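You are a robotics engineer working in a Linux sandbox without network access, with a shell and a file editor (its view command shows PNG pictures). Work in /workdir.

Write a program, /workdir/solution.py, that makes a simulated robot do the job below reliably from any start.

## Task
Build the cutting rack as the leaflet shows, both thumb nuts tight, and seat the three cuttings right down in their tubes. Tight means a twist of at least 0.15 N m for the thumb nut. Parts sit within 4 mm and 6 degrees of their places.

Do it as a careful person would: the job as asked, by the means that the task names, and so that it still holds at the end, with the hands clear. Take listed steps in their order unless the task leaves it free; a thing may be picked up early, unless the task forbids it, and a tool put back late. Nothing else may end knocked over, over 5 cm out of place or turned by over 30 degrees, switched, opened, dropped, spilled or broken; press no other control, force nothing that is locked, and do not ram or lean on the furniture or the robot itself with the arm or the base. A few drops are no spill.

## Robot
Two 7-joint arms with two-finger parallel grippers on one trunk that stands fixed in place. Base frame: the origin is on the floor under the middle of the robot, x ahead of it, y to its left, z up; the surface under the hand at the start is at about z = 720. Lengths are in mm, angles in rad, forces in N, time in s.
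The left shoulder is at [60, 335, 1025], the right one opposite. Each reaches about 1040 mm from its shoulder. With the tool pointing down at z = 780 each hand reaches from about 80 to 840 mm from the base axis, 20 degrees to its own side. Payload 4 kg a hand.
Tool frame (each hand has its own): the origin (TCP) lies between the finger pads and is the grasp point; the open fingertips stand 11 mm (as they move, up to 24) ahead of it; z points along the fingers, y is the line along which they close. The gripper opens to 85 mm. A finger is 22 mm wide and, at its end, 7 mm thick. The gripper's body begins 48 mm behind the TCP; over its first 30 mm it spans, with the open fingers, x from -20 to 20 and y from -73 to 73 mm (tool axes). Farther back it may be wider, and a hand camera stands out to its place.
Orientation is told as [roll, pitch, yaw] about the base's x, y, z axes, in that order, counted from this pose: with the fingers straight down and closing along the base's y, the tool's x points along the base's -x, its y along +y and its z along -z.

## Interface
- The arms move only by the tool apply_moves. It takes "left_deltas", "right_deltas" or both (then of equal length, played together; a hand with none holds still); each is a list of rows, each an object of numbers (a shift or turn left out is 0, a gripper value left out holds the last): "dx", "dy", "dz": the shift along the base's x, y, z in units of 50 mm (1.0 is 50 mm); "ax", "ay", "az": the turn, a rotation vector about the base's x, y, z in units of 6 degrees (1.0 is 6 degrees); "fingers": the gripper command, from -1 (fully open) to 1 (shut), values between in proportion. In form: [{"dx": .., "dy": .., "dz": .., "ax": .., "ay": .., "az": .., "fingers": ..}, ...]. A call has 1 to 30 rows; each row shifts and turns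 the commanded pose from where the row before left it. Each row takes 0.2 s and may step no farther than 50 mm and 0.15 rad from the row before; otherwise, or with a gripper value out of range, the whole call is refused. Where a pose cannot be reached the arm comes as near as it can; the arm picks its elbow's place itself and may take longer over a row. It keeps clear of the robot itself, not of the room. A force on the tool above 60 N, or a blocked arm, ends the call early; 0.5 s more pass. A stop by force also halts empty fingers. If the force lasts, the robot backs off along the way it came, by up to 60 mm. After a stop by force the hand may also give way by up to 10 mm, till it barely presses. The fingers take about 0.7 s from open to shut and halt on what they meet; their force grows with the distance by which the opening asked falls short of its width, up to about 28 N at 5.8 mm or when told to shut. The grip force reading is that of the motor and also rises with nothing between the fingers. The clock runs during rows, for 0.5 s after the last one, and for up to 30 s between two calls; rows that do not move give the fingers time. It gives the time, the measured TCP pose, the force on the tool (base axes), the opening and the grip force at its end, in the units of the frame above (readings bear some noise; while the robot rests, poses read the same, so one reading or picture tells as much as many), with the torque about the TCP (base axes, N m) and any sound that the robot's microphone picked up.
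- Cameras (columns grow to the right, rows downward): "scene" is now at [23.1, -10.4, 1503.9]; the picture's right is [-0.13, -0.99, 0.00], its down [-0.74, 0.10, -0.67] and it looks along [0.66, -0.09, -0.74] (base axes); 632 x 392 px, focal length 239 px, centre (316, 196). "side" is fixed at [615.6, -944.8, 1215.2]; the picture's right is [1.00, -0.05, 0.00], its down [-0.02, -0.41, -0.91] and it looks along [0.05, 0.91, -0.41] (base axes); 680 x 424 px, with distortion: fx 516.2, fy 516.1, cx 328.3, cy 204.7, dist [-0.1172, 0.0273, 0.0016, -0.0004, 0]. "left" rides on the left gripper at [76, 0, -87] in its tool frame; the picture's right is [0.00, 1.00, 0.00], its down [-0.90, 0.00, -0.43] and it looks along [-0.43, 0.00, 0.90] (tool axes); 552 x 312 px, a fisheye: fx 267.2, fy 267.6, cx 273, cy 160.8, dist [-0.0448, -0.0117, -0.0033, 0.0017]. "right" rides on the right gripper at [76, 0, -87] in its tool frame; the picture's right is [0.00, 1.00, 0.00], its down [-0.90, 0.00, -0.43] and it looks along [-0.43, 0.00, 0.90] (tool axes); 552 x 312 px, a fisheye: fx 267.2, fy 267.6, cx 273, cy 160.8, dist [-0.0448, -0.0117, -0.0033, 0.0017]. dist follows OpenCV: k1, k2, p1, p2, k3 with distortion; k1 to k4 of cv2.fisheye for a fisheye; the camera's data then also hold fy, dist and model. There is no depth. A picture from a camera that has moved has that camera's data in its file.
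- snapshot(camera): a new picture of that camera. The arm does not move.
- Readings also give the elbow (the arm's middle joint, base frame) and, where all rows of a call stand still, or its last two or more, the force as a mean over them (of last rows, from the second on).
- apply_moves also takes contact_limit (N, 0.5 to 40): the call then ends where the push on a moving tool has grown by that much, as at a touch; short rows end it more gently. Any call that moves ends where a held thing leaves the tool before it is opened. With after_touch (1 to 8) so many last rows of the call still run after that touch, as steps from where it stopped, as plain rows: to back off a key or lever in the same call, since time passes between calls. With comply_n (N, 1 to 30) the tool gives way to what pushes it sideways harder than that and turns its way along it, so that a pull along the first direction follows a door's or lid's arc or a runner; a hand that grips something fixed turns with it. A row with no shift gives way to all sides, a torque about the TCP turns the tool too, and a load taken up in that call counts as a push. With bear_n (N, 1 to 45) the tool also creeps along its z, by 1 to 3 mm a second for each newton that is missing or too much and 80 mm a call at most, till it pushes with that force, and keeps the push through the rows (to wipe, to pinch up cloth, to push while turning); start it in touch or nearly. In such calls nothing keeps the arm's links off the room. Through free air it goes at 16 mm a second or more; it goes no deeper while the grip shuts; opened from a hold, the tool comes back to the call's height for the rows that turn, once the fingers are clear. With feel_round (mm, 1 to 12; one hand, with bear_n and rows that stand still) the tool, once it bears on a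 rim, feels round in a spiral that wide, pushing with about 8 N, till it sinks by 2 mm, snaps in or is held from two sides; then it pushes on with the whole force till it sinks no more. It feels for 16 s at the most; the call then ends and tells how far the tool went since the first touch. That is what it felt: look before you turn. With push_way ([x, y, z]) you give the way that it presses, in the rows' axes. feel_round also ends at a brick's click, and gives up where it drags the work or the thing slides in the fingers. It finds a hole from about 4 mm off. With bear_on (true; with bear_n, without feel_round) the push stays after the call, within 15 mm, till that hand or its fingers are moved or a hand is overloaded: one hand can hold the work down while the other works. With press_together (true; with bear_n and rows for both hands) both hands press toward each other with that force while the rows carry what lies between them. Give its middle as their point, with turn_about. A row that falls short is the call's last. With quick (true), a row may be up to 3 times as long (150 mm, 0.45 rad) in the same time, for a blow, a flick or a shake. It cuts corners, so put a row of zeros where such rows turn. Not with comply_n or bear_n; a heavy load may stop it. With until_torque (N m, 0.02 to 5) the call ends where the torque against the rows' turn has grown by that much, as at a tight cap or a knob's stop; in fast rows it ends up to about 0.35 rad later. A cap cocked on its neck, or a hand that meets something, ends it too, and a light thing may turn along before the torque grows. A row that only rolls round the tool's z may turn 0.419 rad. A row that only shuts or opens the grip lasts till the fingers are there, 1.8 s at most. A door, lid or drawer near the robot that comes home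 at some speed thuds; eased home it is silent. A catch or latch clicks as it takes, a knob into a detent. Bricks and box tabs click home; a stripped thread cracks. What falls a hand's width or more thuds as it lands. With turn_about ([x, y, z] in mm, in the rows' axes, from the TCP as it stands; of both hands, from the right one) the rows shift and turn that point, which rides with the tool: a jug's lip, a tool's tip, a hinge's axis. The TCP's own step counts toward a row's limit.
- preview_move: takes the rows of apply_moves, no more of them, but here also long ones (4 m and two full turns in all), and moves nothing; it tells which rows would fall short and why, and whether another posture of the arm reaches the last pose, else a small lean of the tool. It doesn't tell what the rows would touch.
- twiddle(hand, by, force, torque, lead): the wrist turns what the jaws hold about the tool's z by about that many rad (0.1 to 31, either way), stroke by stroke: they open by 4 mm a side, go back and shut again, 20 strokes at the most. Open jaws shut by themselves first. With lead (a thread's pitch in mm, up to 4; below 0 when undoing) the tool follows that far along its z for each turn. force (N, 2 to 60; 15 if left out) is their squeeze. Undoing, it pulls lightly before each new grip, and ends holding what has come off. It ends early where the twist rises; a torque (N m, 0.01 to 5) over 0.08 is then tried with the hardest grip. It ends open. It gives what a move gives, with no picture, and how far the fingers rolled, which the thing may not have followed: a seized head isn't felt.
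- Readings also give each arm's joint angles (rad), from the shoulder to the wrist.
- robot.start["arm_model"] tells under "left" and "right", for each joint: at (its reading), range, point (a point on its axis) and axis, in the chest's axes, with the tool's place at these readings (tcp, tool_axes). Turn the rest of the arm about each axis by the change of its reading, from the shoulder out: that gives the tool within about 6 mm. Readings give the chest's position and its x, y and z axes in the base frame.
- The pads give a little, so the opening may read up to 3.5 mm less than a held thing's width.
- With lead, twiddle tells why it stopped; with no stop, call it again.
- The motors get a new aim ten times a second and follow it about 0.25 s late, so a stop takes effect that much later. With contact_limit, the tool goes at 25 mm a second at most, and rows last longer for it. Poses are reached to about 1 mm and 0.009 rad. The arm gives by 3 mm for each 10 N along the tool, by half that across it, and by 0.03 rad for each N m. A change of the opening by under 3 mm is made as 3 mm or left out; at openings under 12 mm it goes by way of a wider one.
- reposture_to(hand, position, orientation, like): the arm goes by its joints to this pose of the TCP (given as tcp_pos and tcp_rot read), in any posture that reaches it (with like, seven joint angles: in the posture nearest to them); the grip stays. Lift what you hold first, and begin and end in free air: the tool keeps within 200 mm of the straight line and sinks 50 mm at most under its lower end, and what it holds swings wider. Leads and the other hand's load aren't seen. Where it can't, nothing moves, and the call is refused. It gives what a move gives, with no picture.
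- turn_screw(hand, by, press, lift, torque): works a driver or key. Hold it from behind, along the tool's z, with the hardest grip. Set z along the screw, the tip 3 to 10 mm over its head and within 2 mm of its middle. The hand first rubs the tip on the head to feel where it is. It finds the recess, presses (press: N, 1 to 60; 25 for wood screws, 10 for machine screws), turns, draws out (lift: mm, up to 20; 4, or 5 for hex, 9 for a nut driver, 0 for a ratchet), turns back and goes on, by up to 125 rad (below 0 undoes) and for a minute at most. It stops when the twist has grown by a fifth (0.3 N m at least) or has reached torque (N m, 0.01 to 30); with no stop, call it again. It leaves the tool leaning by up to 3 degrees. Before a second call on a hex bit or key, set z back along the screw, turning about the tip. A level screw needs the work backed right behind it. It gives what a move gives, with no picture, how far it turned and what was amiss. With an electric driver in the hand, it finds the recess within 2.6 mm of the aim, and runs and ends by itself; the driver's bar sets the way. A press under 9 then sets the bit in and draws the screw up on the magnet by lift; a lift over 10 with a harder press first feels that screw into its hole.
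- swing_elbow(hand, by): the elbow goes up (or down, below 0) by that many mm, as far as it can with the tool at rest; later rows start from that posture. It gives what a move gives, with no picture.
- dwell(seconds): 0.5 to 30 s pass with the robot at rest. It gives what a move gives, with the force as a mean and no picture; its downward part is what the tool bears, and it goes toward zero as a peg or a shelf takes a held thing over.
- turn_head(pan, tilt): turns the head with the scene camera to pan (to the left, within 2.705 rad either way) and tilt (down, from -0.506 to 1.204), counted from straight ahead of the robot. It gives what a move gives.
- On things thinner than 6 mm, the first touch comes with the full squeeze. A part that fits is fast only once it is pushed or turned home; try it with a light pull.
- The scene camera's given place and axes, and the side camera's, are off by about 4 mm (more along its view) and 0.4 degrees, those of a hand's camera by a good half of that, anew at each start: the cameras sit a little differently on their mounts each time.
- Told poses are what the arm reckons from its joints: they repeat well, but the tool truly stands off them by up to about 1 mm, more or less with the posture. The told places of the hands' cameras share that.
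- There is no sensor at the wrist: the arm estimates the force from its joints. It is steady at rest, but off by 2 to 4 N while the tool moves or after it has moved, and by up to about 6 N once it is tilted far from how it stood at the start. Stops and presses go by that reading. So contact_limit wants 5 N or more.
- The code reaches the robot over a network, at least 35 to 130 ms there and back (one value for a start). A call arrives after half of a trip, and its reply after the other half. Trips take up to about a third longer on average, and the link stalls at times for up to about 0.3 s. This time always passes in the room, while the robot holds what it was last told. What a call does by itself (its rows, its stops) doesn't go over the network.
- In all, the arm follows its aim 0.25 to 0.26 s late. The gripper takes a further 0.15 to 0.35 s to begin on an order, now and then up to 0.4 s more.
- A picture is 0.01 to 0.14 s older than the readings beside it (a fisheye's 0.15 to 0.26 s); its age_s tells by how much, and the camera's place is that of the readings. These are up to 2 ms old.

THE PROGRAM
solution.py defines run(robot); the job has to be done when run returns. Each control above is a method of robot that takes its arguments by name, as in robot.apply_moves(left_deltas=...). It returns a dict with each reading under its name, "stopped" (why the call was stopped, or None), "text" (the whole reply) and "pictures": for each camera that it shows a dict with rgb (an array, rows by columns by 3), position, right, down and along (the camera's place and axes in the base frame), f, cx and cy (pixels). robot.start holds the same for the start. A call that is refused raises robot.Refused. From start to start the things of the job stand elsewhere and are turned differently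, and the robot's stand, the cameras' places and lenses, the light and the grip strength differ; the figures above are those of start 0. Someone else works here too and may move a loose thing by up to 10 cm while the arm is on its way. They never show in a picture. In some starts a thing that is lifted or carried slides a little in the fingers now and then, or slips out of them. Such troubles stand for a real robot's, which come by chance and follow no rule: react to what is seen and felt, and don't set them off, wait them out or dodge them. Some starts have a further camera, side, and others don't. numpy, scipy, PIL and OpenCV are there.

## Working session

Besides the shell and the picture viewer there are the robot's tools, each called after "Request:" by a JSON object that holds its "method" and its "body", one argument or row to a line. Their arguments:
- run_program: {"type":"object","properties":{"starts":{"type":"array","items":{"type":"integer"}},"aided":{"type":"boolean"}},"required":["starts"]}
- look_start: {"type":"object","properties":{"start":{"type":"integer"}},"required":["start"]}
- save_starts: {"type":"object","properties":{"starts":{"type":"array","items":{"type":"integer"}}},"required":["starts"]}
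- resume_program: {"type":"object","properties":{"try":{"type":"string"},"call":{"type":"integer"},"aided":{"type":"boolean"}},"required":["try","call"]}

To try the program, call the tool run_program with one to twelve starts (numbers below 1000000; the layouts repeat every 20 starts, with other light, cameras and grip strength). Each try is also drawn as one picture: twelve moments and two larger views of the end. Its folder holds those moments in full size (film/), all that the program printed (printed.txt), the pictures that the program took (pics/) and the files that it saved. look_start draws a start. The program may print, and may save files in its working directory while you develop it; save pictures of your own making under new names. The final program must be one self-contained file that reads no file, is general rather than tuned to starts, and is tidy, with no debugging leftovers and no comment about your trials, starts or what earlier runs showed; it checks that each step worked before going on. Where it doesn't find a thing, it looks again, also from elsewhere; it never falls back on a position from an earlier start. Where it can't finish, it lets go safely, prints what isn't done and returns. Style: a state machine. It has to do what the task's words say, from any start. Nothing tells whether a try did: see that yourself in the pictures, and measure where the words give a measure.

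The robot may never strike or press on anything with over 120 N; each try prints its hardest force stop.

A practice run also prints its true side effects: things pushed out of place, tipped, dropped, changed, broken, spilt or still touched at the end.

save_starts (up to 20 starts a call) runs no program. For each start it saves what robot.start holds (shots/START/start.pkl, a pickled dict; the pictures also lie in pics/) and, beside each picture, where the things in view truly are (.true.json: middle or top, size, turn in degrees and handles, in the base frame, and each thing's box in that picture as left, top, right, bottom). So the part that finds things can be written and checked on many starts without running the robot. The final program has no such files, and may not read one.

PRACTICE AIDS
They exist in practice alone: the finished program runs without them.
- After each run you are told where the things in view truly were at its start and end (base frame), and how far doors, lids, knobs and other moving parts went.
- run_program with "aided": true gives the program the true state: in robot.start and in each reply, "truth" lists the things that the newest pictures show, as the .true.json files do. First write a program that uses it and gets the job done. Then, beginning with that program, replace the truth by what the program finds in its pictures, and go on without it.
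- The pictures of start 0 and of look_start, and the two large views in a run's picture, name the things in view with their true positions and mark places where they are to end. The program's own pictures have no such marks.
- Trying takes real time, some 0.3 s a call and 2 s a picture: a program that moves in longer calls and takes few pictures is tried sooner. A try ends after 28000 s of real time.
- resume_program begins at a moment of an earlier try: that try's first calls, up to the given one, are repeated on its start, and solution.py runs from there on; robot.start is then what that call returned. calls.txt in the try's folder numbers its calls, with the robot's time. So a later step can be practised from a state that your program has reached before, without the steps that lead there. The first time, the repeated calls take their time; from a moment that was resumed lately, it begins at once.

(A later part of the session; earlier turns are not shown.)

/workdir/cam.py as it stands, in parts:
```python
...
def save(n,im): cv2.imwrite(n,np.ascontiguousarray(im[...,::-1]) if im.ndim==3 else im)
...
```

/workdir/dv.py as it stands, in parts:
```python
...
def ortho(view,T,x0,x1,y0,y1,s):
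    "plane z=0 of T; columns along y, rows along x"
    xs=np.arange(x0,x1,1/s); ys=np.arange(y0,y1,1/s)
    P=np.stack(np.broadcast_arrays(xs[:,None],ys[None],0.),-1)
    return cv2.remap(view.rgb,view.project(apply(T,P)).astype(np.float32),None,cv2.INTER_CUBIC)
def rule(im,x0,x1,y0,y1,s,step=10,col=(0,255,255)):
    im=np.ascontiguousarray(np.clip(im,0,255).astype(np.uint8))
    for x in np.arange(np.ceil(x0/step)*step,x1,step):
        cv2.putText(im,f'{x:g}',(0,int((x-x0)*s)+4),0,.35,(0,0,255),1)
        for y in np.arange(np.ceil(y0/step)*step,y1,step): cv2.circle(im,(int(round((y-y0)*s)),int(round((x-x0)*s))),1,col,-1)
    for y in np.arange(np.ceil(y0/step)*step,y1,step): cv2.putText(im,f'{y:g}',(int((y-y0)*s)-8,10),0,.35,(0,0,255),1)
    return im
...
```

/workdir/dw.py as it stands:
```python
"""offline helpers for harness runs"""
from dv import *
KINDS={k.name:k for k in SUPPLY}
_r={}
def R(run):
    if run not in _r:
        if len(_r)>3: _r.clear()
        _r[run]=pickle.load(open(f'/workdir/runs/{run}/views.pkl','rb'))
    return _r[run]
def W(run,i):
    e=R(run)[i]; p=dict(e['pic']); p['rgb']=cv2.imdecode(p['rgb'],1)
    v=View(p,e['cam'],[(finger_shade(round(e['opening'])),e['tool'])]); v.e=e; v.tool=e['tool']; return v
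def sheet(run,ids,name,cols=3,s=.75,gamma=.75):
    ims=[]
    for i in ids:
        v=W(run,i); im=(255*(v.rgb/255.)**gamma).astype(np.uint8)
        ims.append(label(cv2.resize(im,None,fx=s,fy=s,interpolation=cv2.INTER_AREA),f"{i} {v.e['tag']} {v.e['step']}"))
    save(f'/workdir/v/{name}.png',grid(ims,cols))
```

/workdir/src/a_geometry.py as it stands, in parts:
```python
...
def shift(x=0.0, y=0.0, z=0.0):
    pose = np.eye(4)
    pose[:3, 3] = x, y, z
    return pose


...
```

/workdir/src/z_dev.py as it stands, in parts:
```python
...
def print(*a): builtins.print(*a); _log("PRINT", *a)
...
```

Request:
{"method": "run_program", "body": {
  "starts": [2,3,4,5,6,7,8,9,10,11],
  "aided": true
}}

```text
start 2: the program ran to its end; ended at 889 s after 253 calls; force stops 0; side effects: none; picture: runs/025_start2/film.png
truly, at the start (base frame, mm): rack upright middle [703.0, 235.0, 777.0], turned -90.0 degrees; rack upright middle [703.0, 160.0, 777.0], turned -90.0 degrees; tube rail middle [848.0, -75.0, 749.0], turned -90.0 degrees; rooting tube middle [698.0, -290.0, 778.0], turned -90.0 degrees; rooting tube middle [698.0, -359.0, 778.0], turned -90.0 degrees; rooting tube middle [698.0, -428.0, 778.0], turned -90.0 degrees; ivy cutting middle [612.0, -363.0, 779.0], turned -90.0 degrees; nerve plant cutting middle [613.0, -432.0, 775.0], turned -90.0 degrees; peperomia cutting middle [615.0, -296.0, 780.0], turned -90.0 degrees; thumb nut middle [608.0, 235.0, 739.0], turned -90.0 degrees; thumb nut middle [608.0, 160.0, 739.0], turned -90.0 degrees; cutting rack base middle [718.0, -75.0, 742.0], turned -90.0 degrees; cutting rack board middle [728.0, -75.0, 749.0], turned -90.0 degrees
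truly, at the end (base frame, mm): rack upright middle [719.0, 16.0, 783.0], turned -91.0 degrees; rack upright middle [719.0, -165.0, 783.0], turned -91.0 degrees; tube rail middle [718.0, -75.0, 815.0], turned -89.0 degrees; rooting tube middle [719.0, -28.0, 793.0], turned -74.0 degrees; rooting tube middle [718.0, -75.0, 793.0], turned -71.0 degrees; rooting tube middle [718.0, -120.0, 793.0], turned -62.0 degrees; ivy cutting middle [718.0, -27.0, 839.0], turned -90.0 degrees; nerve plant cutting middle [717.0, -73.0, 835.0], turned -92.0 degrees; peperomia cutting middle [720.0, -120.0, 840.0], turned -60.0 degrees; thumb nut middle [719.0, 16.0, 827.0], turned -136.0 degrees; thumb nut middle [719.0, -165.0, 827.0], turned -120.0 degrees
The rack is built, both nuts are tight and the cuttings are seated.

start 3: the program ran to its end; ended at 410 s after 135 calls; force stops 0; side effects: none; picture: runs/025_start3/film.png
truly, at the start (base frame, mm): rack upright middle [703.0, 235.0, 777.0], turned -90.0 degrees; rack upright middle [703.0, 160.0, 777.0], turned -90.0 degrees; tube rail middle [848.0, -75.0, 749.0], turned -90.0 degrees; rooting tube middle [698.0, -290.0, 778.0], turned -90.0 degrees; rooting tube middle [698.0, -359.0, 778.0], turned -90.0 degrees; rooting tube middle [698.0, -428.0, 778.0], turned -90.0 degrees; ivy cutting middle [612.0, -363.0, 779.0], turned -90.0 degrees; nerve plant cutting middle [613.0, -432.0, 775.0], turned -90.0 degrees; peperomia cutting middle [615.0, -296.0, 780.0], turned -90.0 degrees; thumb nut middle [608.0, 235.0, 739.0], turned -90.0 degrees; thumb nut middle [608.0, 160.0, 739.0], turned -90.0 degrees; cutting rack base middle [718.0, -75.0, 742.0], turned -90.0 degrees; cutting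 rack board middle [728.0, -75.0, 749.0], turned -90.0 degrees
truly, at the end (base frame, mm): rack upright middle [718.0, 14.0, 783.0], turned -90.0 degrees; rack upright middle [718.0, -166.0, 783.0], turned -91.0 degrees; tube rail middle [811.0, -86.0, 744.0], turned -90.0 degrees; rooting tube middle [698.0, -290.0, 778.0], turned -90.0 degrees; rooting tube middle [698.0, -359.0, 778.0], turned -90.0 degrees; rooting tube middle [698.0, -428.0, 778.0], turned -90.0 degrees; ivy cutting middle [612.0, -363.0, 779.0], turned -90.0 degrees; nerve plant cutting middle [613.0, -432.0, 775.0], turned -90.0 degrees; peperomia cutting middle [615.0, -296.0, 780.0], turned -90.0 degrees; thumb nut middle [608.0, 235.0, 739.0], turned -90.0 degrees; thumb nut middle [608.0, 160.0, 739.0], turned -90.0 degrees
rail: the part slipped out of the fingers
rail: there is no way to take hold of the part
rail: there is no way to take hold of the part
rail: there is no way to take hold of the part
rail: there is no way to take hold of the part
rail: there is no way to take hold of the part
rail: there is no way to take hold of the part
rail: there is no way to take hold of the part
Not done: rail, right thumb nut, left thumb nut, left tube, middle tube, right tube, green cutting, pink cutting, yellow cutting.

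start 4: the program ran to its end; ended at 846 s after 244 calls; force stops 0; side effects: none; picture: runs/025_start4/film.png
truly, at the start (base frame, mm): rack upright middle [703.0, 235.0, 777.0], turned -90.0 degrees; rack upright middle [703.0, 160.0, 777.0], turned -90.0 degrees; tube rail middle [848.0, -75.0, 749.0], turned -90.0 degrees; rooting tube middle [698.0, -290.0, 778.0], turned -90.0 degrees; rooting tube middle [698.0, -359.0, 778.0], turned -90.0 degrees; rooting tube middle [698.0, -428.0, 778.0], turned -90.0 degrees; ivy cutting middle [612.0, -363.0, 779.0], turned -90.0 degrees; nerve plant cutting middle [613.0, -432.0, 775.0], turned -90.0 degrees; peperomia cutting middle [615.0, -296.0, 780.0], turned -90.0 degrees; thumb nut middle [608.0, 235.0, 739.0], turned -90.0 degrees; thumb nut middle [608.0, 160.0, 739.0], turned -90.0 degrees; cutting rack base middle [718.0, -75.0, 742.0], turned -90.0 degrees; cutting rack board middle [728.0, -75.0, 749.0], turned -90.0 degrees
truly, at the end (base frame, mm): rack upright middle [718.0, 14.0, 783.0], turned -91.0 degrees; rack upright middle [718.0, -166.0, 783.0], turned -91.0 degrees; tube rail middle [718.0, -77.0, 815.0], turned -90.0 degrees; rooting tube middle [718.0, -30.0, 793.0], turned -76.0 degrees; rooting tube middle [718.0, -76.0, 793.0], turned -56.0 degrees; rooting tube middle [717.0, -122.0, 793.0], turned -62.0 degrees; ivy cutting middle [717.0, -29.0, 839.0], turned -91.0 degrees; nerve plant cutting middle [718.0, -75.0, 835.0], turned -91.0 degrees; peperomia cutting middle [720.0, -121.0, 840.0], turned -66.0 degrees; thumb nut middle [718.0, 14.0, 827.0], turned -140.0 degrees; thumb nut middle [718.0, -166.0, 827.0], turned -142.0 degrees
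The rack is built, both nuts are tight and the cuttings are seated.

start 5: the program ran to its end; ended at 2764 s after 258 calls; force stops 0; side effects: none; picture: runs/025_start5/film.png
truly, at the start (base frame, mm): rack upright middle [703.0, 235.0, 777.0], turned -90.0 degrees; rack upright middle [703.0, 160.0, 777.0], turned -90.0 degrees; tube rail middle [848.0, -75.0, 749.0], turned -90.0 degrees; rooting tube middle [698.0, -290.0, 778.0], turned -90.0 degrees; rooting tube middle [698.0, -359.0, 778.0], turned -90.0 degrees; rooting tube middle [698.0, -428.0, 778.0], turned -90.0 degrees; ivy cutting middle [612.0, -363.0, 779.0], turned -90.0 degrees; nerve plant cutting middle [613.0, -432.0, 775.0], turned -90.0 degrees; peperomia cutting middle [615.0, -296.0, 780.0], turned -90.0 degrees; thumb nut middle [608.0, 235.0, 739.0], turned -90.0 degrees; thumb nut middle [608.0, 160.0, 739.0], turned -90.0 degrees
truly, at the end (base frame, mm): rack upright middle [719.0, 15.0, 783.0], turned 90.0 degrees; rack upright middle [718.0, -165.0, 783.0], turned -92.0 degrees; tube rail middle [719.0, -76.0, 815.0], turned -91.0 degrees; rooting tube middle [698.0, -290.0, 778.0], turned -90.0 degrees; rooting tube middle [698.0, -359.0, 778.0], turned -90.0 degrees; rooting tube middle [698.0, -428.0, 778.0], turned -90.0 degrees; ivy cutting middle [612.0, -362.0, 779.0], turned -90.0 degrees; nerve plant cutting middle [612.0, -432.0, 775.0], turned -90.0 degrees; peperomia cutting middle [615.0, -295.0, 780.0], turned -90.0 degrees; thumb nut middle [609.0, 235.0, 739.0], turned -90.0 degrees; thumb nut middle [718.0, -165.0, 827.0], turned -138.0 degrees
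left upright: the part slipped out of the fingers
right thumb nut: the nut does not get tight
right thumb nut: the nut does not get tight
right thumb nut: the nut does not get tight
right thumb nut: the nut does not get tight
right thumb nut: the nut does not get tight
right thumb nut: the nut does not get tight
right thumb nut: the nut does not get tight
right thumb nut: the nut does not get tight
Not done: right thumb nut, left thumb nut, left tube, middle tube, right tube, green cutting, pink cutting, yellow cutting.

start 6: the program ran to its end; ended at 296 s after 120 calls; force stops 0; side effects: none; picture: runs/025_start6/film.png
truly, at the start (base frame, mm): rack upright middle [703.0, 235.0, 777.0], turned -90.0 degrees; rack upright middle [703.0, 160.0, 777.0], turned -90.0 degrees; tube rail middle [848.0, -75.0, 749.0], turned -90.0 degrees; rooting tube middle [698.0, -290.0, 778.0], turned -90.0 degrees; rooting tube middle [698.0, -359.0, 778.0], turned -90.0 degrees; rooting tube middle [698.0, -428.0, 778.0], turned -90.0 degrees; ivy cutting middle [612.0, -363.0, 779.0], turned -90.0 degrees; nerve plant cutting middle [613.0, -432.0, 775.0], turned -90.0 degrees; peperomia cutting middle [615.0, -296.0, 780.0], turned -90.0 degrees; thumb nut middle [608.0, 235.0, 739.0], turned -90.0 degrees; thumb nut middle [608.0, 160.0, 739.0], turned -90.0 degrees; cutting rack base middle [718.0, -75.0, 742.0], turned -90.0 degrees; cutting rack board middle [728.0, -75.0, 749.0], turned -90.0 degrees
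truly, at the end (base frame, mm): rack upright middle [743.0, 77.0, 744.0], turned -65.0 degrees; rack upright middle [719.0, -165.0, 783.0], turned -90.0 degrees; tube rail middle [848.0, -75.0, 749.0], turned -90.0 degrees; rooting tube middle [698.0, -290.0, 778.0], turned -90.0 degrees; rooting tube middle [698.0, -359.0, 778.0], turned -90.0 degrees; rooting tube middle [698.0, -428.0, 778.0], turned -90.0 degrees; ivy cutting middle [612.0, -363.0, 779.0], turned -90.0 degrees; nerve plant cutting middle [613.0, -432.0, 775.0], turned -90.0 degrees; peperomia cutting middle [615.0, -296.0, 780.0], turned -90.0 degrees; thumb nut middle [608.0, 235.0, 739.0], turned -90.0 degrees; thumb nut middle [608.0, 160.0, 739.0], turned -90.0 degrees
left upright: the part slipped out of the fingers
left upright: there is no way to take hold of the part
left upright: there is no way to take hold of the part
left upright: there is no way to take hold of the part
left upright: there is no way to take hold of the part
left upright: there is no way to take hold of the part
left upright: there is no way to take hold of the part
left upright: there is no way to take hold of the part
Not done: left upright, rail, right thumb nut, left thumb nut, left tube, middle tube, right tube, green cutting, pink cutting, yellow cutting.

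start 7: the program ran to its end; ended at 1005 s after 308 calls; force stops 0; side effects: none; picture: runs/025_start7/film.png
truly, at the start (base frame, mm): rack upright middle [703.0, 235.0, 777.0], turned -90.0 degrees; rack upright middle [703.0, 160.0, 777.0], turned -90.0 degrees; tube rail middle [848.0, -75.0, 749.0], turned -90.0 degrees; rooting tube middle [698.0, -290.0, 778.0], turned -90.0 degrees; rooting tube middle [698.0, -359.0, 778.0], turned -90.0 degrees; rooting tube middle [698.0, -428.0, 778.0], turned -90.0 degrees; ivy cutting middle [612.0, -362.0, 779.0], turned -90.0 degrees; nerve plant cutting middle [613.0, -432.0, 775.0], turned -90.0 degrees; peperomia cutting middle [615.0, -295.0, 780.0], turned -90.0 degrees; thumb nut middle [608.0, 235.0, 739.0], turned -90.0 degrees; thumb nut middle [608.0, 160.0, 739.0], turned -90.0 degrees; plant guide card middle [525.0, -881.0, 829.0], turned -158.0 degrees; clip jar lid middle [475.0, -965.0, 879.0], turned to 220.0 degrees (shut 0.0, open 220.0); plastic beaker middle [379.0, -944.0, 801.0], turned -180.0 degrees; marble pebble middle [320.0, -953.0, 768.0], turned 7.0 degrees; plant guide card middle [107.0, -883.0, 829.0], turned -174.0 degrees
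truly, at the end (base frame, mm): rack upright middle [725.0, 14.0, 792.0], turned -91.0 degrees; rack upright middle [727.0, -166.0, 792.0], turned -91.0 degrees; tube rail middle [735.0, -76.0, 822.0], turned -89.0 degrees; rooting tube middle [728.0, -30.0, 794.0], turned -75.0 degrees; rooting tube middle [699.0, -359.0, 778.0], turned -91.0 degrees; rooting tube middle [698.0, -428.0, 778.0], turned -90.0 degrees; ivy cutting middle [612.0, -362.0, 779.0], turned -90.0 degrees; nerve plant cutting middle [613.0, -432.0, 775.0], turned -90.0 degrees; peperomia cutting middle [615.0, -295.0, 780.0], turned -90.0 degrees; thumb nut middle [738.0, 15.0, 834.0], turned -106.0 degrees; thumb nut middle [740.0, -165.0, 834.0], turned -123.0 degrees
truly, parts that move: clip jar lid turns from 0 (shut) to 220 (open) degrees: 220 at the start, 220 to 220 on the way, 220 at the end
rail: the part does not go in
right thumb nut: the part slipped out of the fingers
right thumb nut: the part slipped out of the fingers
right thumb nut: the part is not where it was seen
left thumb nut: the part is not where it was seen
left thumb nut: the part does not sit in its place
middle tube: the part does not go in
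middle tube: the part and the rack can't both be made out
middle tube: the part and the rack can't both be made out
middle tube: the part and the rack can't both be made out
middle tube: the part and the rack can't both be made out
middle tube: the part and the rack can't both be made out
middle tube: the part and the rack can't both be made out
Not done: middle tube, right tube, green cutting, pink cutting, yellow cutting.

start 8: the program ran to its end; ended at 857 s after 226 calls; force stops 0; side effects: none; picture: runs/025_start8/film.png
truly, at the start (base frame, mm): rack upright middle [703.0, 235.0, 777.0], turned -90.0 degrees; rack upright middle [703.0, 160.0, 777.0], turned -90.0 degrees; tube rail middle [848.0, -75.0, 749.0], turned -90.0 degrees; rooting tube middle [698.0, -290.0, 778.0], turned -90.0 degrees; rooting tube middle [698.0, -359.0, 778.0], turned -90.0 degrees; rooting tube middle [698.0, -428.0, 778.0], turned -90.0 degrees; ivy cutting middle [612.0, -362.0, 779.0], turned -90.0 degrees; nerve plant cutting middle [613.0, -432.0, 775.0], turned -90.0 degrees; peperomia cutting middle [615.0, -295.0, 780.0], turned -90.0 degrees; thumb nut middle [608.0, 235.0, 739.0], turned -90.0 degrees; thumb nut middle [608.0, 160.0, 739.0], turned -90.0 degrees; plant guide card middle [525.0, -881.0, 829.0], turned -158.0 degrees; plastic beaker middle [379.0, -944.0, 801.0], turned -180.0 degrees; clip jar lid middle [475.0, -965.0, 879.0], turned to 220.0 degrees (shut 0.0, open 220.0); marble pebble middle [320.0, -953.0, 768.0], turned 7.0 degrees; plant guide card middle [107.0, -883.0, 829.0], turned -174.0 degrees
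truly, at the end (base frame, mm): rack upright middle [727.0, 16.0, 791.0], turned -91.0 degrees; rack upright middle [728.0, -164.0, 791.0], turned -90.0 degrees; tube rail middle [736.0, -74.0, 822.0], turned -89.0 degrees; rooting tube middle [729.0, -28.0, 794.0], turned -76.0 degrees; rooting tube middle [755.0, -385.0, 744.0], turned 109.0 degrees; rooting tube middle [698.0, -428.0, 778.0], turned -90.0 degrees; ivy cutting middle [612.0, -362.0, 779.0], turned -90.0 degrees; nerve plant cutting middle [613.0, -432.0, 775.0], turned -90.0 degrees; peperomia cutting middle [615.0, -295.0, 780.0], turned -90.0 degrees; thumb nut middle [739.0, 16.0, 833.0], turned -110.0 degrees; thumb nut middle [741.0, -164.0, 833.0], turned -122.0 degrees
truly, parts that move: clip jar lid turns from 0 (shut) to 220 (open) degrees: 220 at the start, 220 to 220 on the way, 220 at the end
left tube: the part does not go in
middle tube: the part does not go in
middle tube: the part does not go in
middle tube: the part does not go in
middle tube: the part and the rack can't both be made out
middle tube: the fingers shut at 0.0 mm
middle tube: there is no way to take hold of the part
middle tube: there is no way to take hold of the part
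Not done: middle tube, right tube, green cutting, pink cutting, yellow cutting.

start 9: the program ran to its end; ended at 1362 s after 186 calls; force stops 0; side effects: none; picture: runs/025_start9/film.png
truly, at the start (base frame, mm): rack upright middle [703.0, 235.0, 777.0], turned -90.0 degrees; rack upright middle [703.0, 160.0, 777.0], turned -90.0 degrees; tube rail middle [848.0, -75.0, 749.0], turned -90.0 degrees; rooting tube middle [698.0, -290.0, 778.0], turned -90.0 degrees; rooting tube middle [698.0, -359.0, 778.0], turned -90.0 degrees; rooting tube middle [698.0, -428.0, 778.0], turned -90.0 degrees; ivy cutting middle [612.0, -362.0, 779.0], turned -90.0 degrees; nerve plant cutting middle [613.0, -432.0, 775.0], turned -90.0 degrees; peperomia cutting middle [615.0, -295.0, 780.0], turned -90.0 degrees; thumb nut middle [608.0, 235.0, 739.0], turned -90.0 degrees; thumb nut middle [608.0, 160.0, 739.0], turned -90.0 degrees; cutting rack base middle [718.0, -75.0, 742.0], turned -90.0 degrees; cutting rack board middle [728.0, -75.0, 749.0], turned -90.0 degrees
truly, at the end (base frame, mm): rack upright middle [719.0, 15.0, 783.0], turned -90.0 degrees; rack upright middle [722.0, -165.0, 797.0], turned -91.0 degrees; tube rail middle [722.0, -76.0, 831.0], turned -90.0 degrees; rooting tube middle [698.0, -290.0, 778.0], turned -90.0 degrees; rooting tube middle [698.0, -359.0, 778.0], turned -90.0 degrees; rooting tube middle [698.0, -428.0, 778.0], turned -90.0 degrees; ivy cutting middle [612.0, -362.0, 779.0], turned -90.0 degrees; nerve plant cutting middle [613.0, -432.0, 775.0], turned -90.0 degrees; peperomia cutting middle [615.0, -295.0, 780.0], turned -90.0 degrees; thumb nut middle [608.0, 235.0, 739.0], turned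 -90.0 degrees; thumb nut middle [721.0, -166.0, 841.0], turned -151.0 degrees
right thumb nut: the nut does not get tight
right thumb nut: the nut does not get tight
right thumb nut: the nut does not get tight
right thumb nut: the nut is not on its stud
right thumb nut: the part and the rack can't both be made out
right thumb nut: the part and the rack can't both be made out
right thumb nut: the part and the rack can't both be made out
right thumb nut: the part and the rack can't both be made out
Not done: right thumb nut, left thumb nut, left tube, middle tube, right tube, green cutting, pink cutting, yellow cutting.

start 10: the program ran to its end; ended at 866 s after 253 calls; force stops 0; side effects: none; picture: runs/025_start10/film.png
truly, at the start (base frame, mm): rack upright middle [703.0, 235.0, 777.0], turned -90.0 degrees; rack upright middle [703.0, 160.0, 777.0], turned -90.0 degrees; tube rail middle [848.0, -75.0, 749.0], turned -90.0 degrees; rooting tube middle [698.0, -290.0, 778.0], turned -90.0 degrees; rooting tube middle [698.0, -359.0, 778.0], turned -90.0 degrees; rooting tube middle [698.0, -428.0, 778.0], turned -90.0 degrees; ivy cutting middle [612.0, -363.0, 779.0], turned -90.0 degrees; nerve plant cutting middle [613.0, -432.0, 775.0], turned -90.0 degrees; peperomia cutting middle [615.0, -296.0, 780.0], turned -90.0 degrees; thumb nut middle [608.0, 235.0, 739.0], turned -90.0 degrees; thumb nut middle [608.0, 160.0, 739.0], turned -90.0 degrees; cutting rack base middle [718.0, -75.0, 742.0], turned -90.0 degrees
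truly, at the end (base frame, mm): rack upright middle [718.0, 16.0, 783.0], turned -91.0 degrees; rack upright middle [718.0, -165.0, 783.0], turned -91.0 degrees; tube rail middle [718.0, -75.0, 815.0], turned -89.0 degrees; rooting tube middle [717.0, -29.0, 793.0], turned -76.0 degrees; rooting tube middle [718.0, -75.0, 793.0], turned -59.0 degrees; rooting tube middle [719.0, -120.0, 793.0], turned -60.0 degrees; ivy cutting middle [717.0, -27.0, 839.0], turned -91.0 degrees; nerve plant cutting middle [716.0, -75.0, 835.0], turned -41.0 degrees; peperomia cutting middle [722.0, -119.0, 840.0], turned -63.0 degrees; thumb nut middle [718.0, 16.0, 827.0], turned -138.0 degrees; thumb nut middle [718.0, -165.0, 827.0], turned -152.0 degrees
The rack is built, both nuts are tight and the cuttings are seated.

start 11: the program ran to its end; ended at 316 s after 131 calls; force stops 0; side effects: none; picture: runs/025_start11/film.png
truly, at the start (base frame, mm): rack upright middle [703.0, 235.0, 777.0], turned -90.0 degrees; rack upright middle [703.0, 160.0, 777.0], turned -90.0 degrees; tube rail middle [848.0, -75.0, 749.0], turned -90.0 degrees; rooting tube middle [698.0, -290.0, 778.0], turned -90.0 degrees; rooting tube middle [698.0, -359.0, 778.0], turned -90.0 degrees; rooting tube middle [698.0, -428.0, 778.0], turned -90.0 degrees; ivy cutting middle [612.0, -362.0, 779.0], turned -90.0 degrees; nerve plant cutting middle [613.0, -432.0, 775.0], turned -90.0 degrees; peperomia cutting middle [615.0, -295.0, 780.0], turned -90.0 degrees; thumb nut middle [608.0, 235.0, 739.0], turned -90.0 degrees; thumb nut middle [608.0, 160.0, 739.0], turned -90.0 degrees; cutting rack base middle [718.0, -75.0, 742.0], turned -90.0 degrees; cutting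 rack board middle [728.0, -75.0, 749.0], turned -90.0 degrees
truly, at the end (base frame, mm): rack upright middle [705.0, 168.0, 753.0], turned -90.0 degrees; rack upright middle [719.0, -164.0, 783.0], turned -89.0 degrees; tube rail middle [848.0, -75.0, 749.0], turned -90.0 degrees; rooting tube middle [698.0, -290.0, 778.0], turned -90.0 degrees; rooting tube middle [698.0, -359.0, 778.0], turned -90.0 degrees; rooting tube middle [698.0, -428.0, 778.0], turned -90.0 degrees; ivy cutting middle [612.0, -362.0, 779.0], turned -90.0 degrees; nerve plant cutting middle [613.0, -432.0, 775.0], turned -90.0 degrees; peperomia cutting middle [615.0, -295.0, 780.0], turned -90.0 degrees; thumb nut middle [608.0, 235.0, 739.0], turned -90.0 degrees; thumb nut middle [608.0, 160.0, 739.0], turned -90.0 degrees
left upright: the part slipped out of the fingers
left upright: the part is not where it was seen
left upright: there is no way to take hold of the part
left upright: there is no way to take hold of the part
left upright: the arm fell short
left upright: the arm fell short
left upright: the arm fell short
left upright: the arm fell short
Not done: left upright, rail, right thumb nut, left thumb nut, left tube, middle tube, right tube, green cutting, pink cutting, yellow cutting.
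```

```bash
cd /workdir; cat > tw.sh <<'E'
#!/bin/bash
for r in "$@"; do echo "== $r"; grep -E "twiddle|PRINT|FASTEN|MISS" runs/$r/log.txt | sed -E "s/twiddle.*->//; s/the twist at the wrist rose to the torque asked for/TWIST/; s/ +/ /g" | cut -c1-${W:-150} | head -${N:-22}; done
E
chmod +x tw.sh; N=20 ./tw.sh 025_start5; N=24 W=220 ./tw.sh 025_start9; N=18 W=220 ./tw.sh 025_start8
```

```text
== 025_start5
 105.9 PRINT left upright: the part slipped out of the fingers
 160.7 MISS [-0.2 -0.3 -3.3] [ 0. -0.1 -0.1]
 186.6 MISS [-0.4 -0.2 -4.6] [0. 0. 0.]
 226.6 MISS [-2. 2.2 -6.2] [ 0.1 0.8 -0.5]
 227.6 FASTEN right thumb nut
 269.5 r [ 717.1 -166.3 846.9] f[ -1 0 -100] y1.42 j7 -1.8 w35.1 F [-0.7, 0.6, 0.4] fingers rolled: 7.994
 313.2 r [ 716.4 -165.6 845.2] f[ 1 -1 -100] y2.84 j7 -0.5 w35.1 F [-0.6, 0.5, -0.5] fingers rolled: 7.994
 348.5 r [ 715.8 -164.4 846.6] f[ 0 -1 -100] y1.12 j7 -2.1 w35.1 F [-0.5, -0.4, 0.4] fingers rolled: 7.994
 392.3 r [ 716.4 -166.7 846.5] f[ 0 1 -100] y2.54 j7 -0.8 w35.1 F [-0.4, 0.2, 0.2] fingers rolled: 7.994
 429.9 r [ 715.4 -165.4 845.5] f[ 1 0 -100] y0.83 j7 -2.4 w35.5 F [-1.0, -0.2, 1.3] fingers rolled: 7.994
 489.6 r [ 718. -167.2 844. ] f[ 0 1 -100] y2.26 j7 -1.1 w35.5 F [-0.9, -0.2, 0.1] fingers rolled: 7.994
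 547.1 r [ 716.9 -164.4 847.1] f[ 0 0 -100] y-2.86 j7 0.0 w36.7 F [0.0, 0.2, -0.6] TWIST fingers rolled: 5.114
 587.9 r [ 718.3 -165.9 846.5] f[ -1 0 -100] y1.70 j7 -1.6 w35.5 F [-0.6, 0.1, -1.1] fingers rolled: 7.994
 638.9 r [ 717.3 -165.7 845. ] f[ 0 0 -100] y3.14 j7 -0.2 w36.7 F [-0.8, -2.2, 0.5] fingers rolled: 7.994
 642.4 PRINT right thumb nut: the nut does not get tight
 642.4 FASTEN right thumb nut
 682.9 r [ 717.1 -164.9 847.1] f[ 0 0 -100] y2.22 j7 -1.1 w35.9 F [-1.1, 0.9, -0.7] it turns too hard, or the strokes slip, at about 0.29 N m fingers 
 685.4 PRINT right thumb nut: the nut does not get tight
 685.4 FASTEN right thumb nut
 735.1 r [ 716.7 -165.1 844.1] f[ 0 0 -100] y1.43 j7 -1.8 w36.3 F [-0.3, -0.2, -0.1] fingers rolled: 7.994
== 025_start9
 70.6 MISS [ 0.5 0.2 -3.7] [ 0.1 -0.2 0.1]
 126.0 MISS [ 0.1 -0.9 -4.2] [ 0.1 0.4 -0. ]
 165.4 MISS [-0.7 1.9 -6.9] [0.1 0.4 1. ]
 166.3 FASTEN right thumb nut
 208.3 r [ 717.4 -164.2 848.1] f[ 0 0 -100] y1.42 j7 -1.8 w35.2 F [-0.6, 0.4, 0.1] fingers rolled: 7.994
 252.2 r [ 717.4 -165. 846.8] f[ 0 -1 -100] y2.85 j7 -0.5 w35.2 F [-0.8, -1.4, 0.9] fingers rolled: 7.994
 287.1 r [ 717.7 -164.8 846.8] f[ 0 0 -100] y1.12 j7 -2.1 w35.2 F [-0.9, 0.5, 0.1] fingers rolled: 7.994
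 331.9 r [ 717. -164.1 847.7] f[ 0 1 -100] y2.55 j7 -0.8 w35.6 F [-0.6, -1.4, 0.3] fingers rolled: 7.994
 386.1 r [ 716.6 -164. 847.3] f[ 0 0 -100] y2.47 j7 -0.9 w36.1 F [-1.3, 0.5, 0.4] TWIST fingers rolled: 6.737
 419.1 r [ 717.6 -164.5 848.4] f[ 0 0 -100] y1.43 j7 -1.8 w36.1 F [-1.2, 0.2, 0.6] TWIST fingers rolled: 3.857
 471.6 r [ 718.1 -164.9 848.6] f[ 0 0 -100] y2.88 j7 -0.5 w36.1 F [-0.5, -1.6, 0.3] fingers rolled: 7.994
 520.2 r [ 716.8 -164. 848.2] f[ 0 0 -100] y2.46 j7 -0.9 w36.8 F [-0.7, 0.0, 0.2] TWIST fingers rolled: 6.266
 552.9 r [ 717.5 -164.6 848.3] f[ 0 0 -100] y1.91 j7 -1.4 w36.1 F [-0.6, 0.7, -0.6] TWIST fingers rolled: 3.229
 556.5 PRINT right thumb nut: the nut does not get tight
 556.5 FASTEN right thumb nut
 605.0 r [ 717. -165.1 847.5] f[ 1 1 -100] y1.41 j7 -1.8 w35.6 F [-1.8, -1.0, -1.3] fingers rolled: 7.994
 631.3 r [ 718. -164.2 847.8] f[ 0 0 -100] y3.00 j7 -0.4 w35.6 F [-1.3, -0.7, -0.2] TWIST fingers rolled: 1.571
 675.6 r [ 717.4 -165.2 848.3] f[ 0 0 -100] y1.28 j7 -2.0 w36.1 F [-1.3, 0.3, 0.3] fingers rolled: 7.994
 729.1 r [ 717.6 -165. 848.9] f[ 0 0 -100] y2.71 j7 -0.6 w36.1 F [-0.5, 0.8, 0.1] fingers rolled: 7.994
 761.6 r [ 717. -163.9 848. ] f[ 0 0 -100] y1.81 j7 -1.5 w36.8 F [-0.8, -0.2, -0.3] TWIST fingers rolled: 3.595
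 812.1 r [ 716.9 -165. 848.3] f[ 1 1 -100] y-3.04 j7 -0.1 w36.1 F [-1.3, -0.4, 0.2] fingers rolled: 7.994
 848.9 r [ 718.1 -164.3 847.4] f[ 0 0 -100] y2.91 j7 -0.5 w36.8 F [-2.4, -1.4, 0.2] TWIST fingers rolled: 3.508
 880.4 r [ 717.4 -164.7 847.8] f[ 0 0 -100] y2.87 j7 -0.5 w35.6 F [-1.0, -0.4, 0.0] TWIST fingers rolled: 3.176
 920.3 r [ 717. -164.7 848.4] f[ 0 1 -100] y2.69 j7 -0.7 w36.1 F [0.2, -0.3, -0.3] TWIST fingers rolled: 2.653
== 025_start8
 83.3 MISS [-0.3 -0.1 -3.2] [0. 0. 0.]
 139.4 MISS [-0.2 -1.4 -3.7] [ 0. -0.1 -0. ]
 179.3 MISS [-3.5 1.1 -6.2] [-0.2 0.7 -0.8]
 180.3 FASTEN right thumb nut
 223.2 r [ 717.1 -164.8 847.5] f[ 1 0 -100] y1.42 j7 -1.8 w35.7 F [-1.0, -1.3, 0.0] fingers rolled: 7.994
 267.2 r [ 717.5 -165.2 845.9] f[ 0 0 -100] y2.85 j7 -0.5 w35.3 F [0.1, -0.7, -0.4] fingers rolled: 7.994
 303.0 r [ 716.4 -163.5 846.8] f[ 1 0 -100] y1.12 j7 -2.1 w35.7 F [0.2, 0.7, -0.4] fingers rolled: 7.994
 347.4 r [ 717.6 -165.2 846.7] f[ 0 1 -100] y2.55 j7 -0.8 w35.7 F [0.3, -0.1, -0.1] fingers rolled: 7.994
 388.3 r [ 716.3 -164.6 848.2] f[ 0 0 -100] y-2.87 j7 0.0 w35.3 F [-1.0, 0.6, 0.0] TWIST fingers rolled: 6.213
 400.8 r [ 717.5 -164.3 847.5] f[ 0 0 -100] y-2.97 j7 -0.1 w35.3 F [-0.1, -1.2, -0.9] TWIST fingers rolled: 0.035
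 446.7 MISS [-5.2 -0.5 -6.4] [ 0.2 0.9 -1. ]
 447.6 FASTEN left thumb nut
 489.8 l [716.1 16.8 848.9] f[ 1 -1 -100] y1.42 j7 1.3 w35.3 F [0.4, -0.3, -1.0] fingers rolled: 7.994
 534.4 l [716.7 17.2 849.9] f[ 3 -2 -100] y2.85 j7 -0.1 w35.3 F [0.6, 0.1, -0.6] fingers rolled: 7.994
 569.5 l [718. 16.1 849.4] f[ 2 -2 -100] y1.13 j7 1.6 w35.3 F [-1.1, -0.2, -1.0] fingers rolled: 7.994
 614.0 l [715.3 16.1 850. ] f[ 2 -2 -100] y2.55 j7 0.2 w35.3 F [-0.3, -0.9, -0.5] fingers rolled: 7.994
 655.8 l [716.3 16.4 849.3] f[ 3 -1 -100] y-2.68 j7 -0.9 w35.3 F [0.2, -0.1, -1.2] TWIST fingers rolled: 6.178
 668.7 l [717.5 16.5 847.6] f[ 2 -1 -100] y-2.75 j7 -0.8 w35.3 F [1.0, -1.1, -0.9] TWIST fingers rolled: 0.035
```

```bash
cd /workdir && cat > lg.sh <<'E'
#!/bin/bash
# lg.sh run t0 t1 : compact log
awk -v a=$2 -v b=$3 '$1+0>=a && $1+0<=b' runs/$1/log.txt | grep -v " look " | sed -E "s/apply_m//; s/\{'contact_limit': ([0-9.]+)\}/L\1/; s/\{'bear_n.*\} ->/FEEL ->/; s/twiddle.*->/twiddle/; s/stopped in row ([0-9]+) \([a-z]+ hand\)/STOP\1/; s/ +/ /g; s/\[ /[/g; s/the (right|left) tool went since the first touch/WENT/" | cut -c1-${W:-165}
E
chmod +x lg.sh; grep -n PRINT runs/025_start9/log.txt | cut -c1-100 | head -5; awk '/not on its stud/{print $1}' runs/025_start9/log.txt
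```

```text
189: 556.5 PRINT right thumb nut: the nut does not get tight
218: 923.7 PRINT right thumb nut: the nut does not get tight
242:1308.7 PRINT right thumb nut: the nut does not get tight
249:1311.2 PRINT right thumb nut: the nut is not on its stud
281:1347.0 PRINT right thumb nut: the part and the rack can't both be made out
1311.2
```

```bash
cd /workdir && ./lg.sh 025_start8 668 740
```

```text
 668.7 l twiddle [717.5 16.5 847.6] f[2 -1 -100] y-2.75 j7 -0.8 w35.3 F [1.0, -1.1, -0.9] the twist at the wrist rose to the torque asked for fingers rolled: 0.035
 669.9 l 1 -> [717.5 16.5 847.6] f[2 -1 -100] y-2.75 j7 -0.8 w45.1 F [0.9, -1.0, -0.9] 
 671.4 l 5 -> [710.2 20.3 893. ] f[2 -1 -100] y-2.75 j7 -0.8 w45.1 F [-1.0, 0.1, -0.6] 
 671.4 PLAN_MOVE left tube
 671.4 plan right 0.05 [690.7 -291.8 832.9] [46. 12. -88.] [711.7 -32.2 847.2] [42. 24. -88.] ruled out [0, 0]
 671.4 APPROACH left tube
 676.9 l 22 -> [430.3 378.7 999.1] f[29 0 -96] y2.60 j7 0.8 w45.1 F [-0.2, 0.0, -2.0] 
 677.9 r 1 -> [430.7 -380.1 1000.4] f[30 0 -95] y-2.60 j7 0.8 w52.5 F [-1.5, 0.1, -1.0] 
 681.5 r 15 -> [669.6 -297.3 872.2] f[46 13 -88] y-2.86 j7 0.5 w52.5 F [0.8, 0.6, -0.1] 
 681.5 fit tube 0.93 [698.2 -290.1 732.3] moved [-0.1 0.2 0.4] [0. -0.1 -0. ] tilt 0.4 TRUE [698.0, -290.0, 778.0] err [-0. 0.2 0.4] yaw -90.0 tilt 0
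 681.5 fit tube 0.93 [698.3 -289.4 732.5] moved [-0.1 0.9 0.5] [0.5 -0.2 -0.1] tilt 0.4 TRUE [698.0, -290.0, 778.0] err [0. 0.5 0.5] yaw -90.0 tilt 0
 681.5 PICK left tube
 682.6 r 2 -> [674.1 -295.8 863.9] f[47 12 -88] y-2.87 j7 0.5 w52.5 F [-3.0, -1.0, -0.4] 
 685.8 r 13 L7.0 -> [690.7 -292.1 832.3] f[47 13 -88] y-2.87 j7 0.5 w52.5 F [-1.6, 0.4, -0.9] 
 687.3 r 1 -> [690.5 -291.9 833.1] f[47 13 -88] y-2.87 j7 0.5 w23.1 F [-0.9, 0.0, -0.7] 
 687.3 ALIGN left tube
 691.2 r 16 -> [711.6 -32.9 941.6] f[42 24 -88] y-2.62 j7 0.2 w23.1 F [-2.5, -0.3, -2.0] 
 691.2 fit tube 0.81 [720.4 -28. 839.9] moved [2.1 1.3 -0.7] [0.9 -1.5 0. ] tilt 1.7 TRUE [718.0, -29.0, 887.0] err [1.1 0.3 -1. ] yaw -76.0 tilt 0
 691.2 fit tube 0.81 [720.6 -27.2 839.9] moved [2.3 2.2 -0.7] [1.5 -1.6 0.2] tilt 2.1 TRUE [718.0, -29.0, 887.0] err [1.2 0.7 -1.1] yaw -76.0 tilt 0
 691.2 fit rack 0.63 [717.3 -74.7 752.1] moved [-0.9 -0.3 0.8] [-0. -0. 0.6] tilt 0.0 
 692.5 r 3 -> [710.8 -31.8 934.2] f[39 23 -89] y-2.62 j7 0.2 w23.1 F [-0.4, 0.3, 0.9] 
 692.5 INSERT left tube
 695.0 r 30 L7.0 -> [712.3 -32.2 914.6] f[39 23 -89] y-2.62 j7 0.2 w23.1 F [-1.4, 1.4, 1.4] STOP10: the force on the tool changed by as much as was asked; the comman
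 702.3 r 2 FEEL -> [714.2 -31.6 852.5] f[36 20 -91] y-2.62 j7 0.2 w23.1 F [-1.6, 0.4, 0.7] STOP2: it sank and bears again, or is held from two sides; the commanded p
 702.3 fit tube 0.83 [716.5 -31.1 750.8] moved [0.3 0.2 0.4] [0.1 -0.1 -0. ] tilt 2.7 TRUE [717.0, -30.0, 797.0] err [1.2 0.3 -0.2] yaw -75.0 tilt 5
 702.3 fit tube 0.83 [718.7 -29.1 751.1] moved [2.6 2.2 0.7] [1.3 -1.5 -0. ] tilt 0.9 TRUE [717.0, -30.0, 797.0] err [2.4 1.3 0.1] yaw -75.0 tilt 5
 705.0 r 10 -> [714.1 -31.5 934.7] f[36 20 -91] y-2.62 j7 0.2 w23.1 F [-0.6, -1.2, -1.6] 
 705.0 PRINT left tube: the part does not go in
 705.0 ALIGN left tube
 706.4 r 4 -> [711.6 -32.4 943.3] f[39 23 -89] y-2.62 j7 0.2 w23.1 F [-2.3, 1.3, -0.7] 
 706.4 fit tube 0.81 [713.8 -30.8 841.2] moved [-3.9 -2.2 -0.6] [-1.4 2.4 0. ] tilt 2.7 TRUE [716.0, -30.0, 888.0] err [-0.2 0.2 -0.8] yaw -75.0 tilt 2
 706.4 fit tube 0.81 [713.8 -30.9 841.1] moved [-3.9 -2.3 -0.7] [-1.4 2.4 0. ] tilt 2.7 TRUE [716.0, -30.0, 888.0] err [-0.2 0.1 -0.9] yaw -75.0 tilt 2
 706.4 fit rack 0.65 [717.3 -75.8 752.1] moved [-1. -1.4 0.8] [-0.1 -0.1 0.5] tilt 0.1 
 708.0 r 4 -> [709.6 -33.3 943.7] f[43 24 -87] y-2.62 j7 0.2 w23.1 F [-1.8, 0.1, -0.7] 
 708.0 fit tube 0.80 [720.2 -28.2 842.3] moved [3.9 2. 0.4] [1.3 -2.5 -0. ] tilt 2.7 TRUE [717.0, -30.0, 889.0] err [1.1 1.1 -0.7] yaw -75.0 tilt 0
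 708.0 fit tube 0.80 [720.2 -28.2 842.3] moved [3.9 2. 0.5] [1.2 -2.4 -0. ] tilt 2.7 TRUE [717.0, -30.0, 889.0] err [1.1 1.1 -0.7] yaw -75.0 tilt 0
 708.0 fit rack 0.63 [717.2 -75.7 752.6] moved [-1.1 -1.3 1.3] [-0. -0.1 0.5] tilt 0.1 
 709.6 r 4 -> [711.3 -33.6 944.3] f[39 23 -89] y-2.61 j7 0.2 w23.1 F [-1.6, 1.6, -2.0] 
 709.6 fit tube 0.81 [714. -31.7 842.1] moved [-4. -2.2 -0.4] [-1.4 2.5 0. ] tilt 2.4 TRUE [716.0, -30.0, 889.0] err [-0.3 -0.8 -0.9] yaw -75.0 tilt 2
 709.6 fit tube 0.81 [713.7 -30.3 842.3] moved [-4.2 -0.8 -0.2] [-0.5 2.6 0.2] tilt 2.3 TRUE [716.0, -30.0, 889.0] err [-0.4 -0.1 -0.7] yaw -75.0 tilt 2
 709.6 fit rack 0.64 [717.3 -75.8 752. ] moved [-1. -1.4 0.7] [-0. -0.1 0.4] tilt 0.1 
 711.0 r 3 -> [709.8 -33.5 933.6] f[42 24 -87] y-2.62 j7 0.2 w23.1 F [-1.7, 0.0, 0.2] 
 711.0 INSERT left tube
 713.6 r 30 L7.0 -> [710.4 -33.3 914.5] f[43 24 -87] y-2.62 j7 0.2 w23.1 F [-0.2, 0.3, 0.6] STOP10: the force on the tool changed by as much as was asked; the comman
 725.5 r 2 FEEL -> [710.8 -36. 847.4] f[43 28 -86] y-2.62 j7 0.2 w23.1 F [-3.3, 0.6, 1.6] STOP2: it sank and bears again, or is held from two sides; the commanded po
 725.5 fit tube 0.79 [717.9 -28.5 746.4] moved [0. 0.1 0.7] [-0. 0.1 0. ] tilt 2.0 TRUE [718.0, -30.0, 793.0] err [-0.3 -0.1 -0.6] yaw -75.0 tilt 2
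 725.5 fit tube 0.80 [721.9 -25.6 747.2] moved [4. 3.1 1.5] [1.9 -2.4 0.1] tilt 4.7 TRUE [718.0, -30.0, 793.0] err [1.7 1.3 0.1] yaw -75.0 tilt 2
 727.0 r 1 -> [710.7 -36. 847.4] f[43 28 -86] y-2.62 j7 0.2 w51.2 F [-2.0, 0.7, 0.8] 
 728.4 r 4 -> [691.2 -48.8 886.5] f[43 28 -86] y-2.62 j7 0.2 w51.2 F [-0.8, -0.2, 0.7] 
 728.4 VERIFY left tube
 728.4 fit rack 0.67 [717.7 -75.8 752. ] moved [-0.6 -1.4 0.7] [-0.2 -0.1 0.3] tilt 0.2 
 728.4 fit tube 0.90 [717.4 -29.7 746.7] moved [-0. 0.1 -0.1] [-0.5 -0. 0. ] tilt 0.7 TRUE [717.0, -29.0, 793.0] err [0.2 -0.2 -0.2] yaw -75.0 tilt 0
 728.4 fit tube 0.90 [717.3 -29.7 746.7] moved [-0.1 0.1 -0.2] [-0.5 0. 0.2] tilt 0.7 TRUE [717.0, -29.0, 793.0] err [0.2 -0.2 -0.3] yaw -75.0 tilt 0
 728.4 PLAN_MOVE middle tube
 728.4 plan right 0.06 [690.4 -358.6 832.9] [48. -2. -88.] [711.7 -78.2 847.2] [42. 24. -88.] ruled out [0, 0]
 728.4 APPROACH middle tube
 732.5 r 16 -> [669. -358.1 871.7] f[48 -2 -88] y-3.14 j7 0.2 w51.2 F [-1.6, 1.1, 0.4] 
 732.5 fit tube 0.93 [698.2 -360.1 732. ] moved [-0. 0.2 0. ] [-0.1 -0.1 -0. ] tilt 1.0 TRUE [698.0, -359.0, 778.0] err [0.1 -0.3 0. ] yaw -90.0 tilt 0
 732.5 fit tube 0.93 [698.6 -359.5 731.9] moved [0.3 0.8 -0. ] [0.3 -0.3 -0.2] tilt 0.8 TRUE [698.0, -359.0, 778.0] err [0.2 -0. -0. ] yaw -90.0 tilt 0
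 732.5 PICK middle tube
 733.6 r 2 -> [674.1 -357.6 863.4] f[48 -2 -88] y3.14 j7 0.2 w51.2 F [-1.8, 1.6, -0.9] 
 737.0 r 13 L7.0 -> [689.4 -358.3 833.7] f[48 -2 -88] y3.14 j7 0.2 w51.2 F [-2.2, 0.3, -0.6] 
 738.9 r 1 -> [689.2 -358.5 833.8] f[48 -2 -88] y3.14 j7 0.2 w23.9 F [-1.0, -0.4, -0.3] 
 738.9 ALIGN middle tube
```

```bash
cd /workdir && python3 - <<'E'
from dw import *
run='025_start8'; r=R(run)
for i,e in enumerate(r):
    if e['step'] and ('rail' in e['step'] or 'tube' in e['step'] or 'left thumb' in e['step']): print(i,e['tag'],e['step'],round(e['t']),end=' | ')
ims=[]
def pick(tag,step,k=0): return [i for i,e in enumerate(r) if e['tag']==tag and e['step']==step][k]
v=W(run,pick('approach','rail')); T=shift(848,-75,754)
im=ortho(v,T,-26,26,-70,70,7); ims.append(rule((255*(im/255.)**.6),-26,26,-70,70,7))
v=W(run,pick('verify','rail')); T=shift(718,-75,820)
im=ortho(v,T,-26,26,-70,70,7); ims.append(rule((255*(im/255.)**.6),-26,26,-70,70,7))
v=W(run,pick('verify','right upright')); T=shift(718,-75,752)
im=ortho(v,T,-26,26,-70,70,7); ims.append(rule((255*(im/255.)**.6),-26,26,-70,70,7))
save('v/holes.png',np.concatenate(ims,0))
E
```

```text
14 approach rail 121 | 15 align rail 131 | 16 insert rail 136 | 17 verify rail 139 | 23 approach left thumb nut 413 | 24 align left thumb nut 423 | 25 insert left thumb nut 443 | 26 verify left thumb nut 448 | 27 fasten left thumb nut 451 | 28 approach left tube 682 | 29 align left tube 691 | 30 insert left tube 702 | 31 align left tube 706 | 32 align left tube 708 | 33 align left tube 710 | 34 insert left tube 726 | 35 verify left tube 728 | 36 approach middle tube 732 | 37 align middle tube 743 | 38 insert middle tube 758 | 39 align middle tube 763 | 40 insert middle tube 774 | 41 align middle tube 778 | 42 insert middle tube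 788 | 43 align middle tube 793 | 44 approach middle tube 802 | 45 survey middle tube 815 | 46 survey middle tube 818 | 47 survey middle tube 827 | 48 survey middle tube 836 | 49 survey middle tube 843 | 50 survey middle tube 847 | 
```

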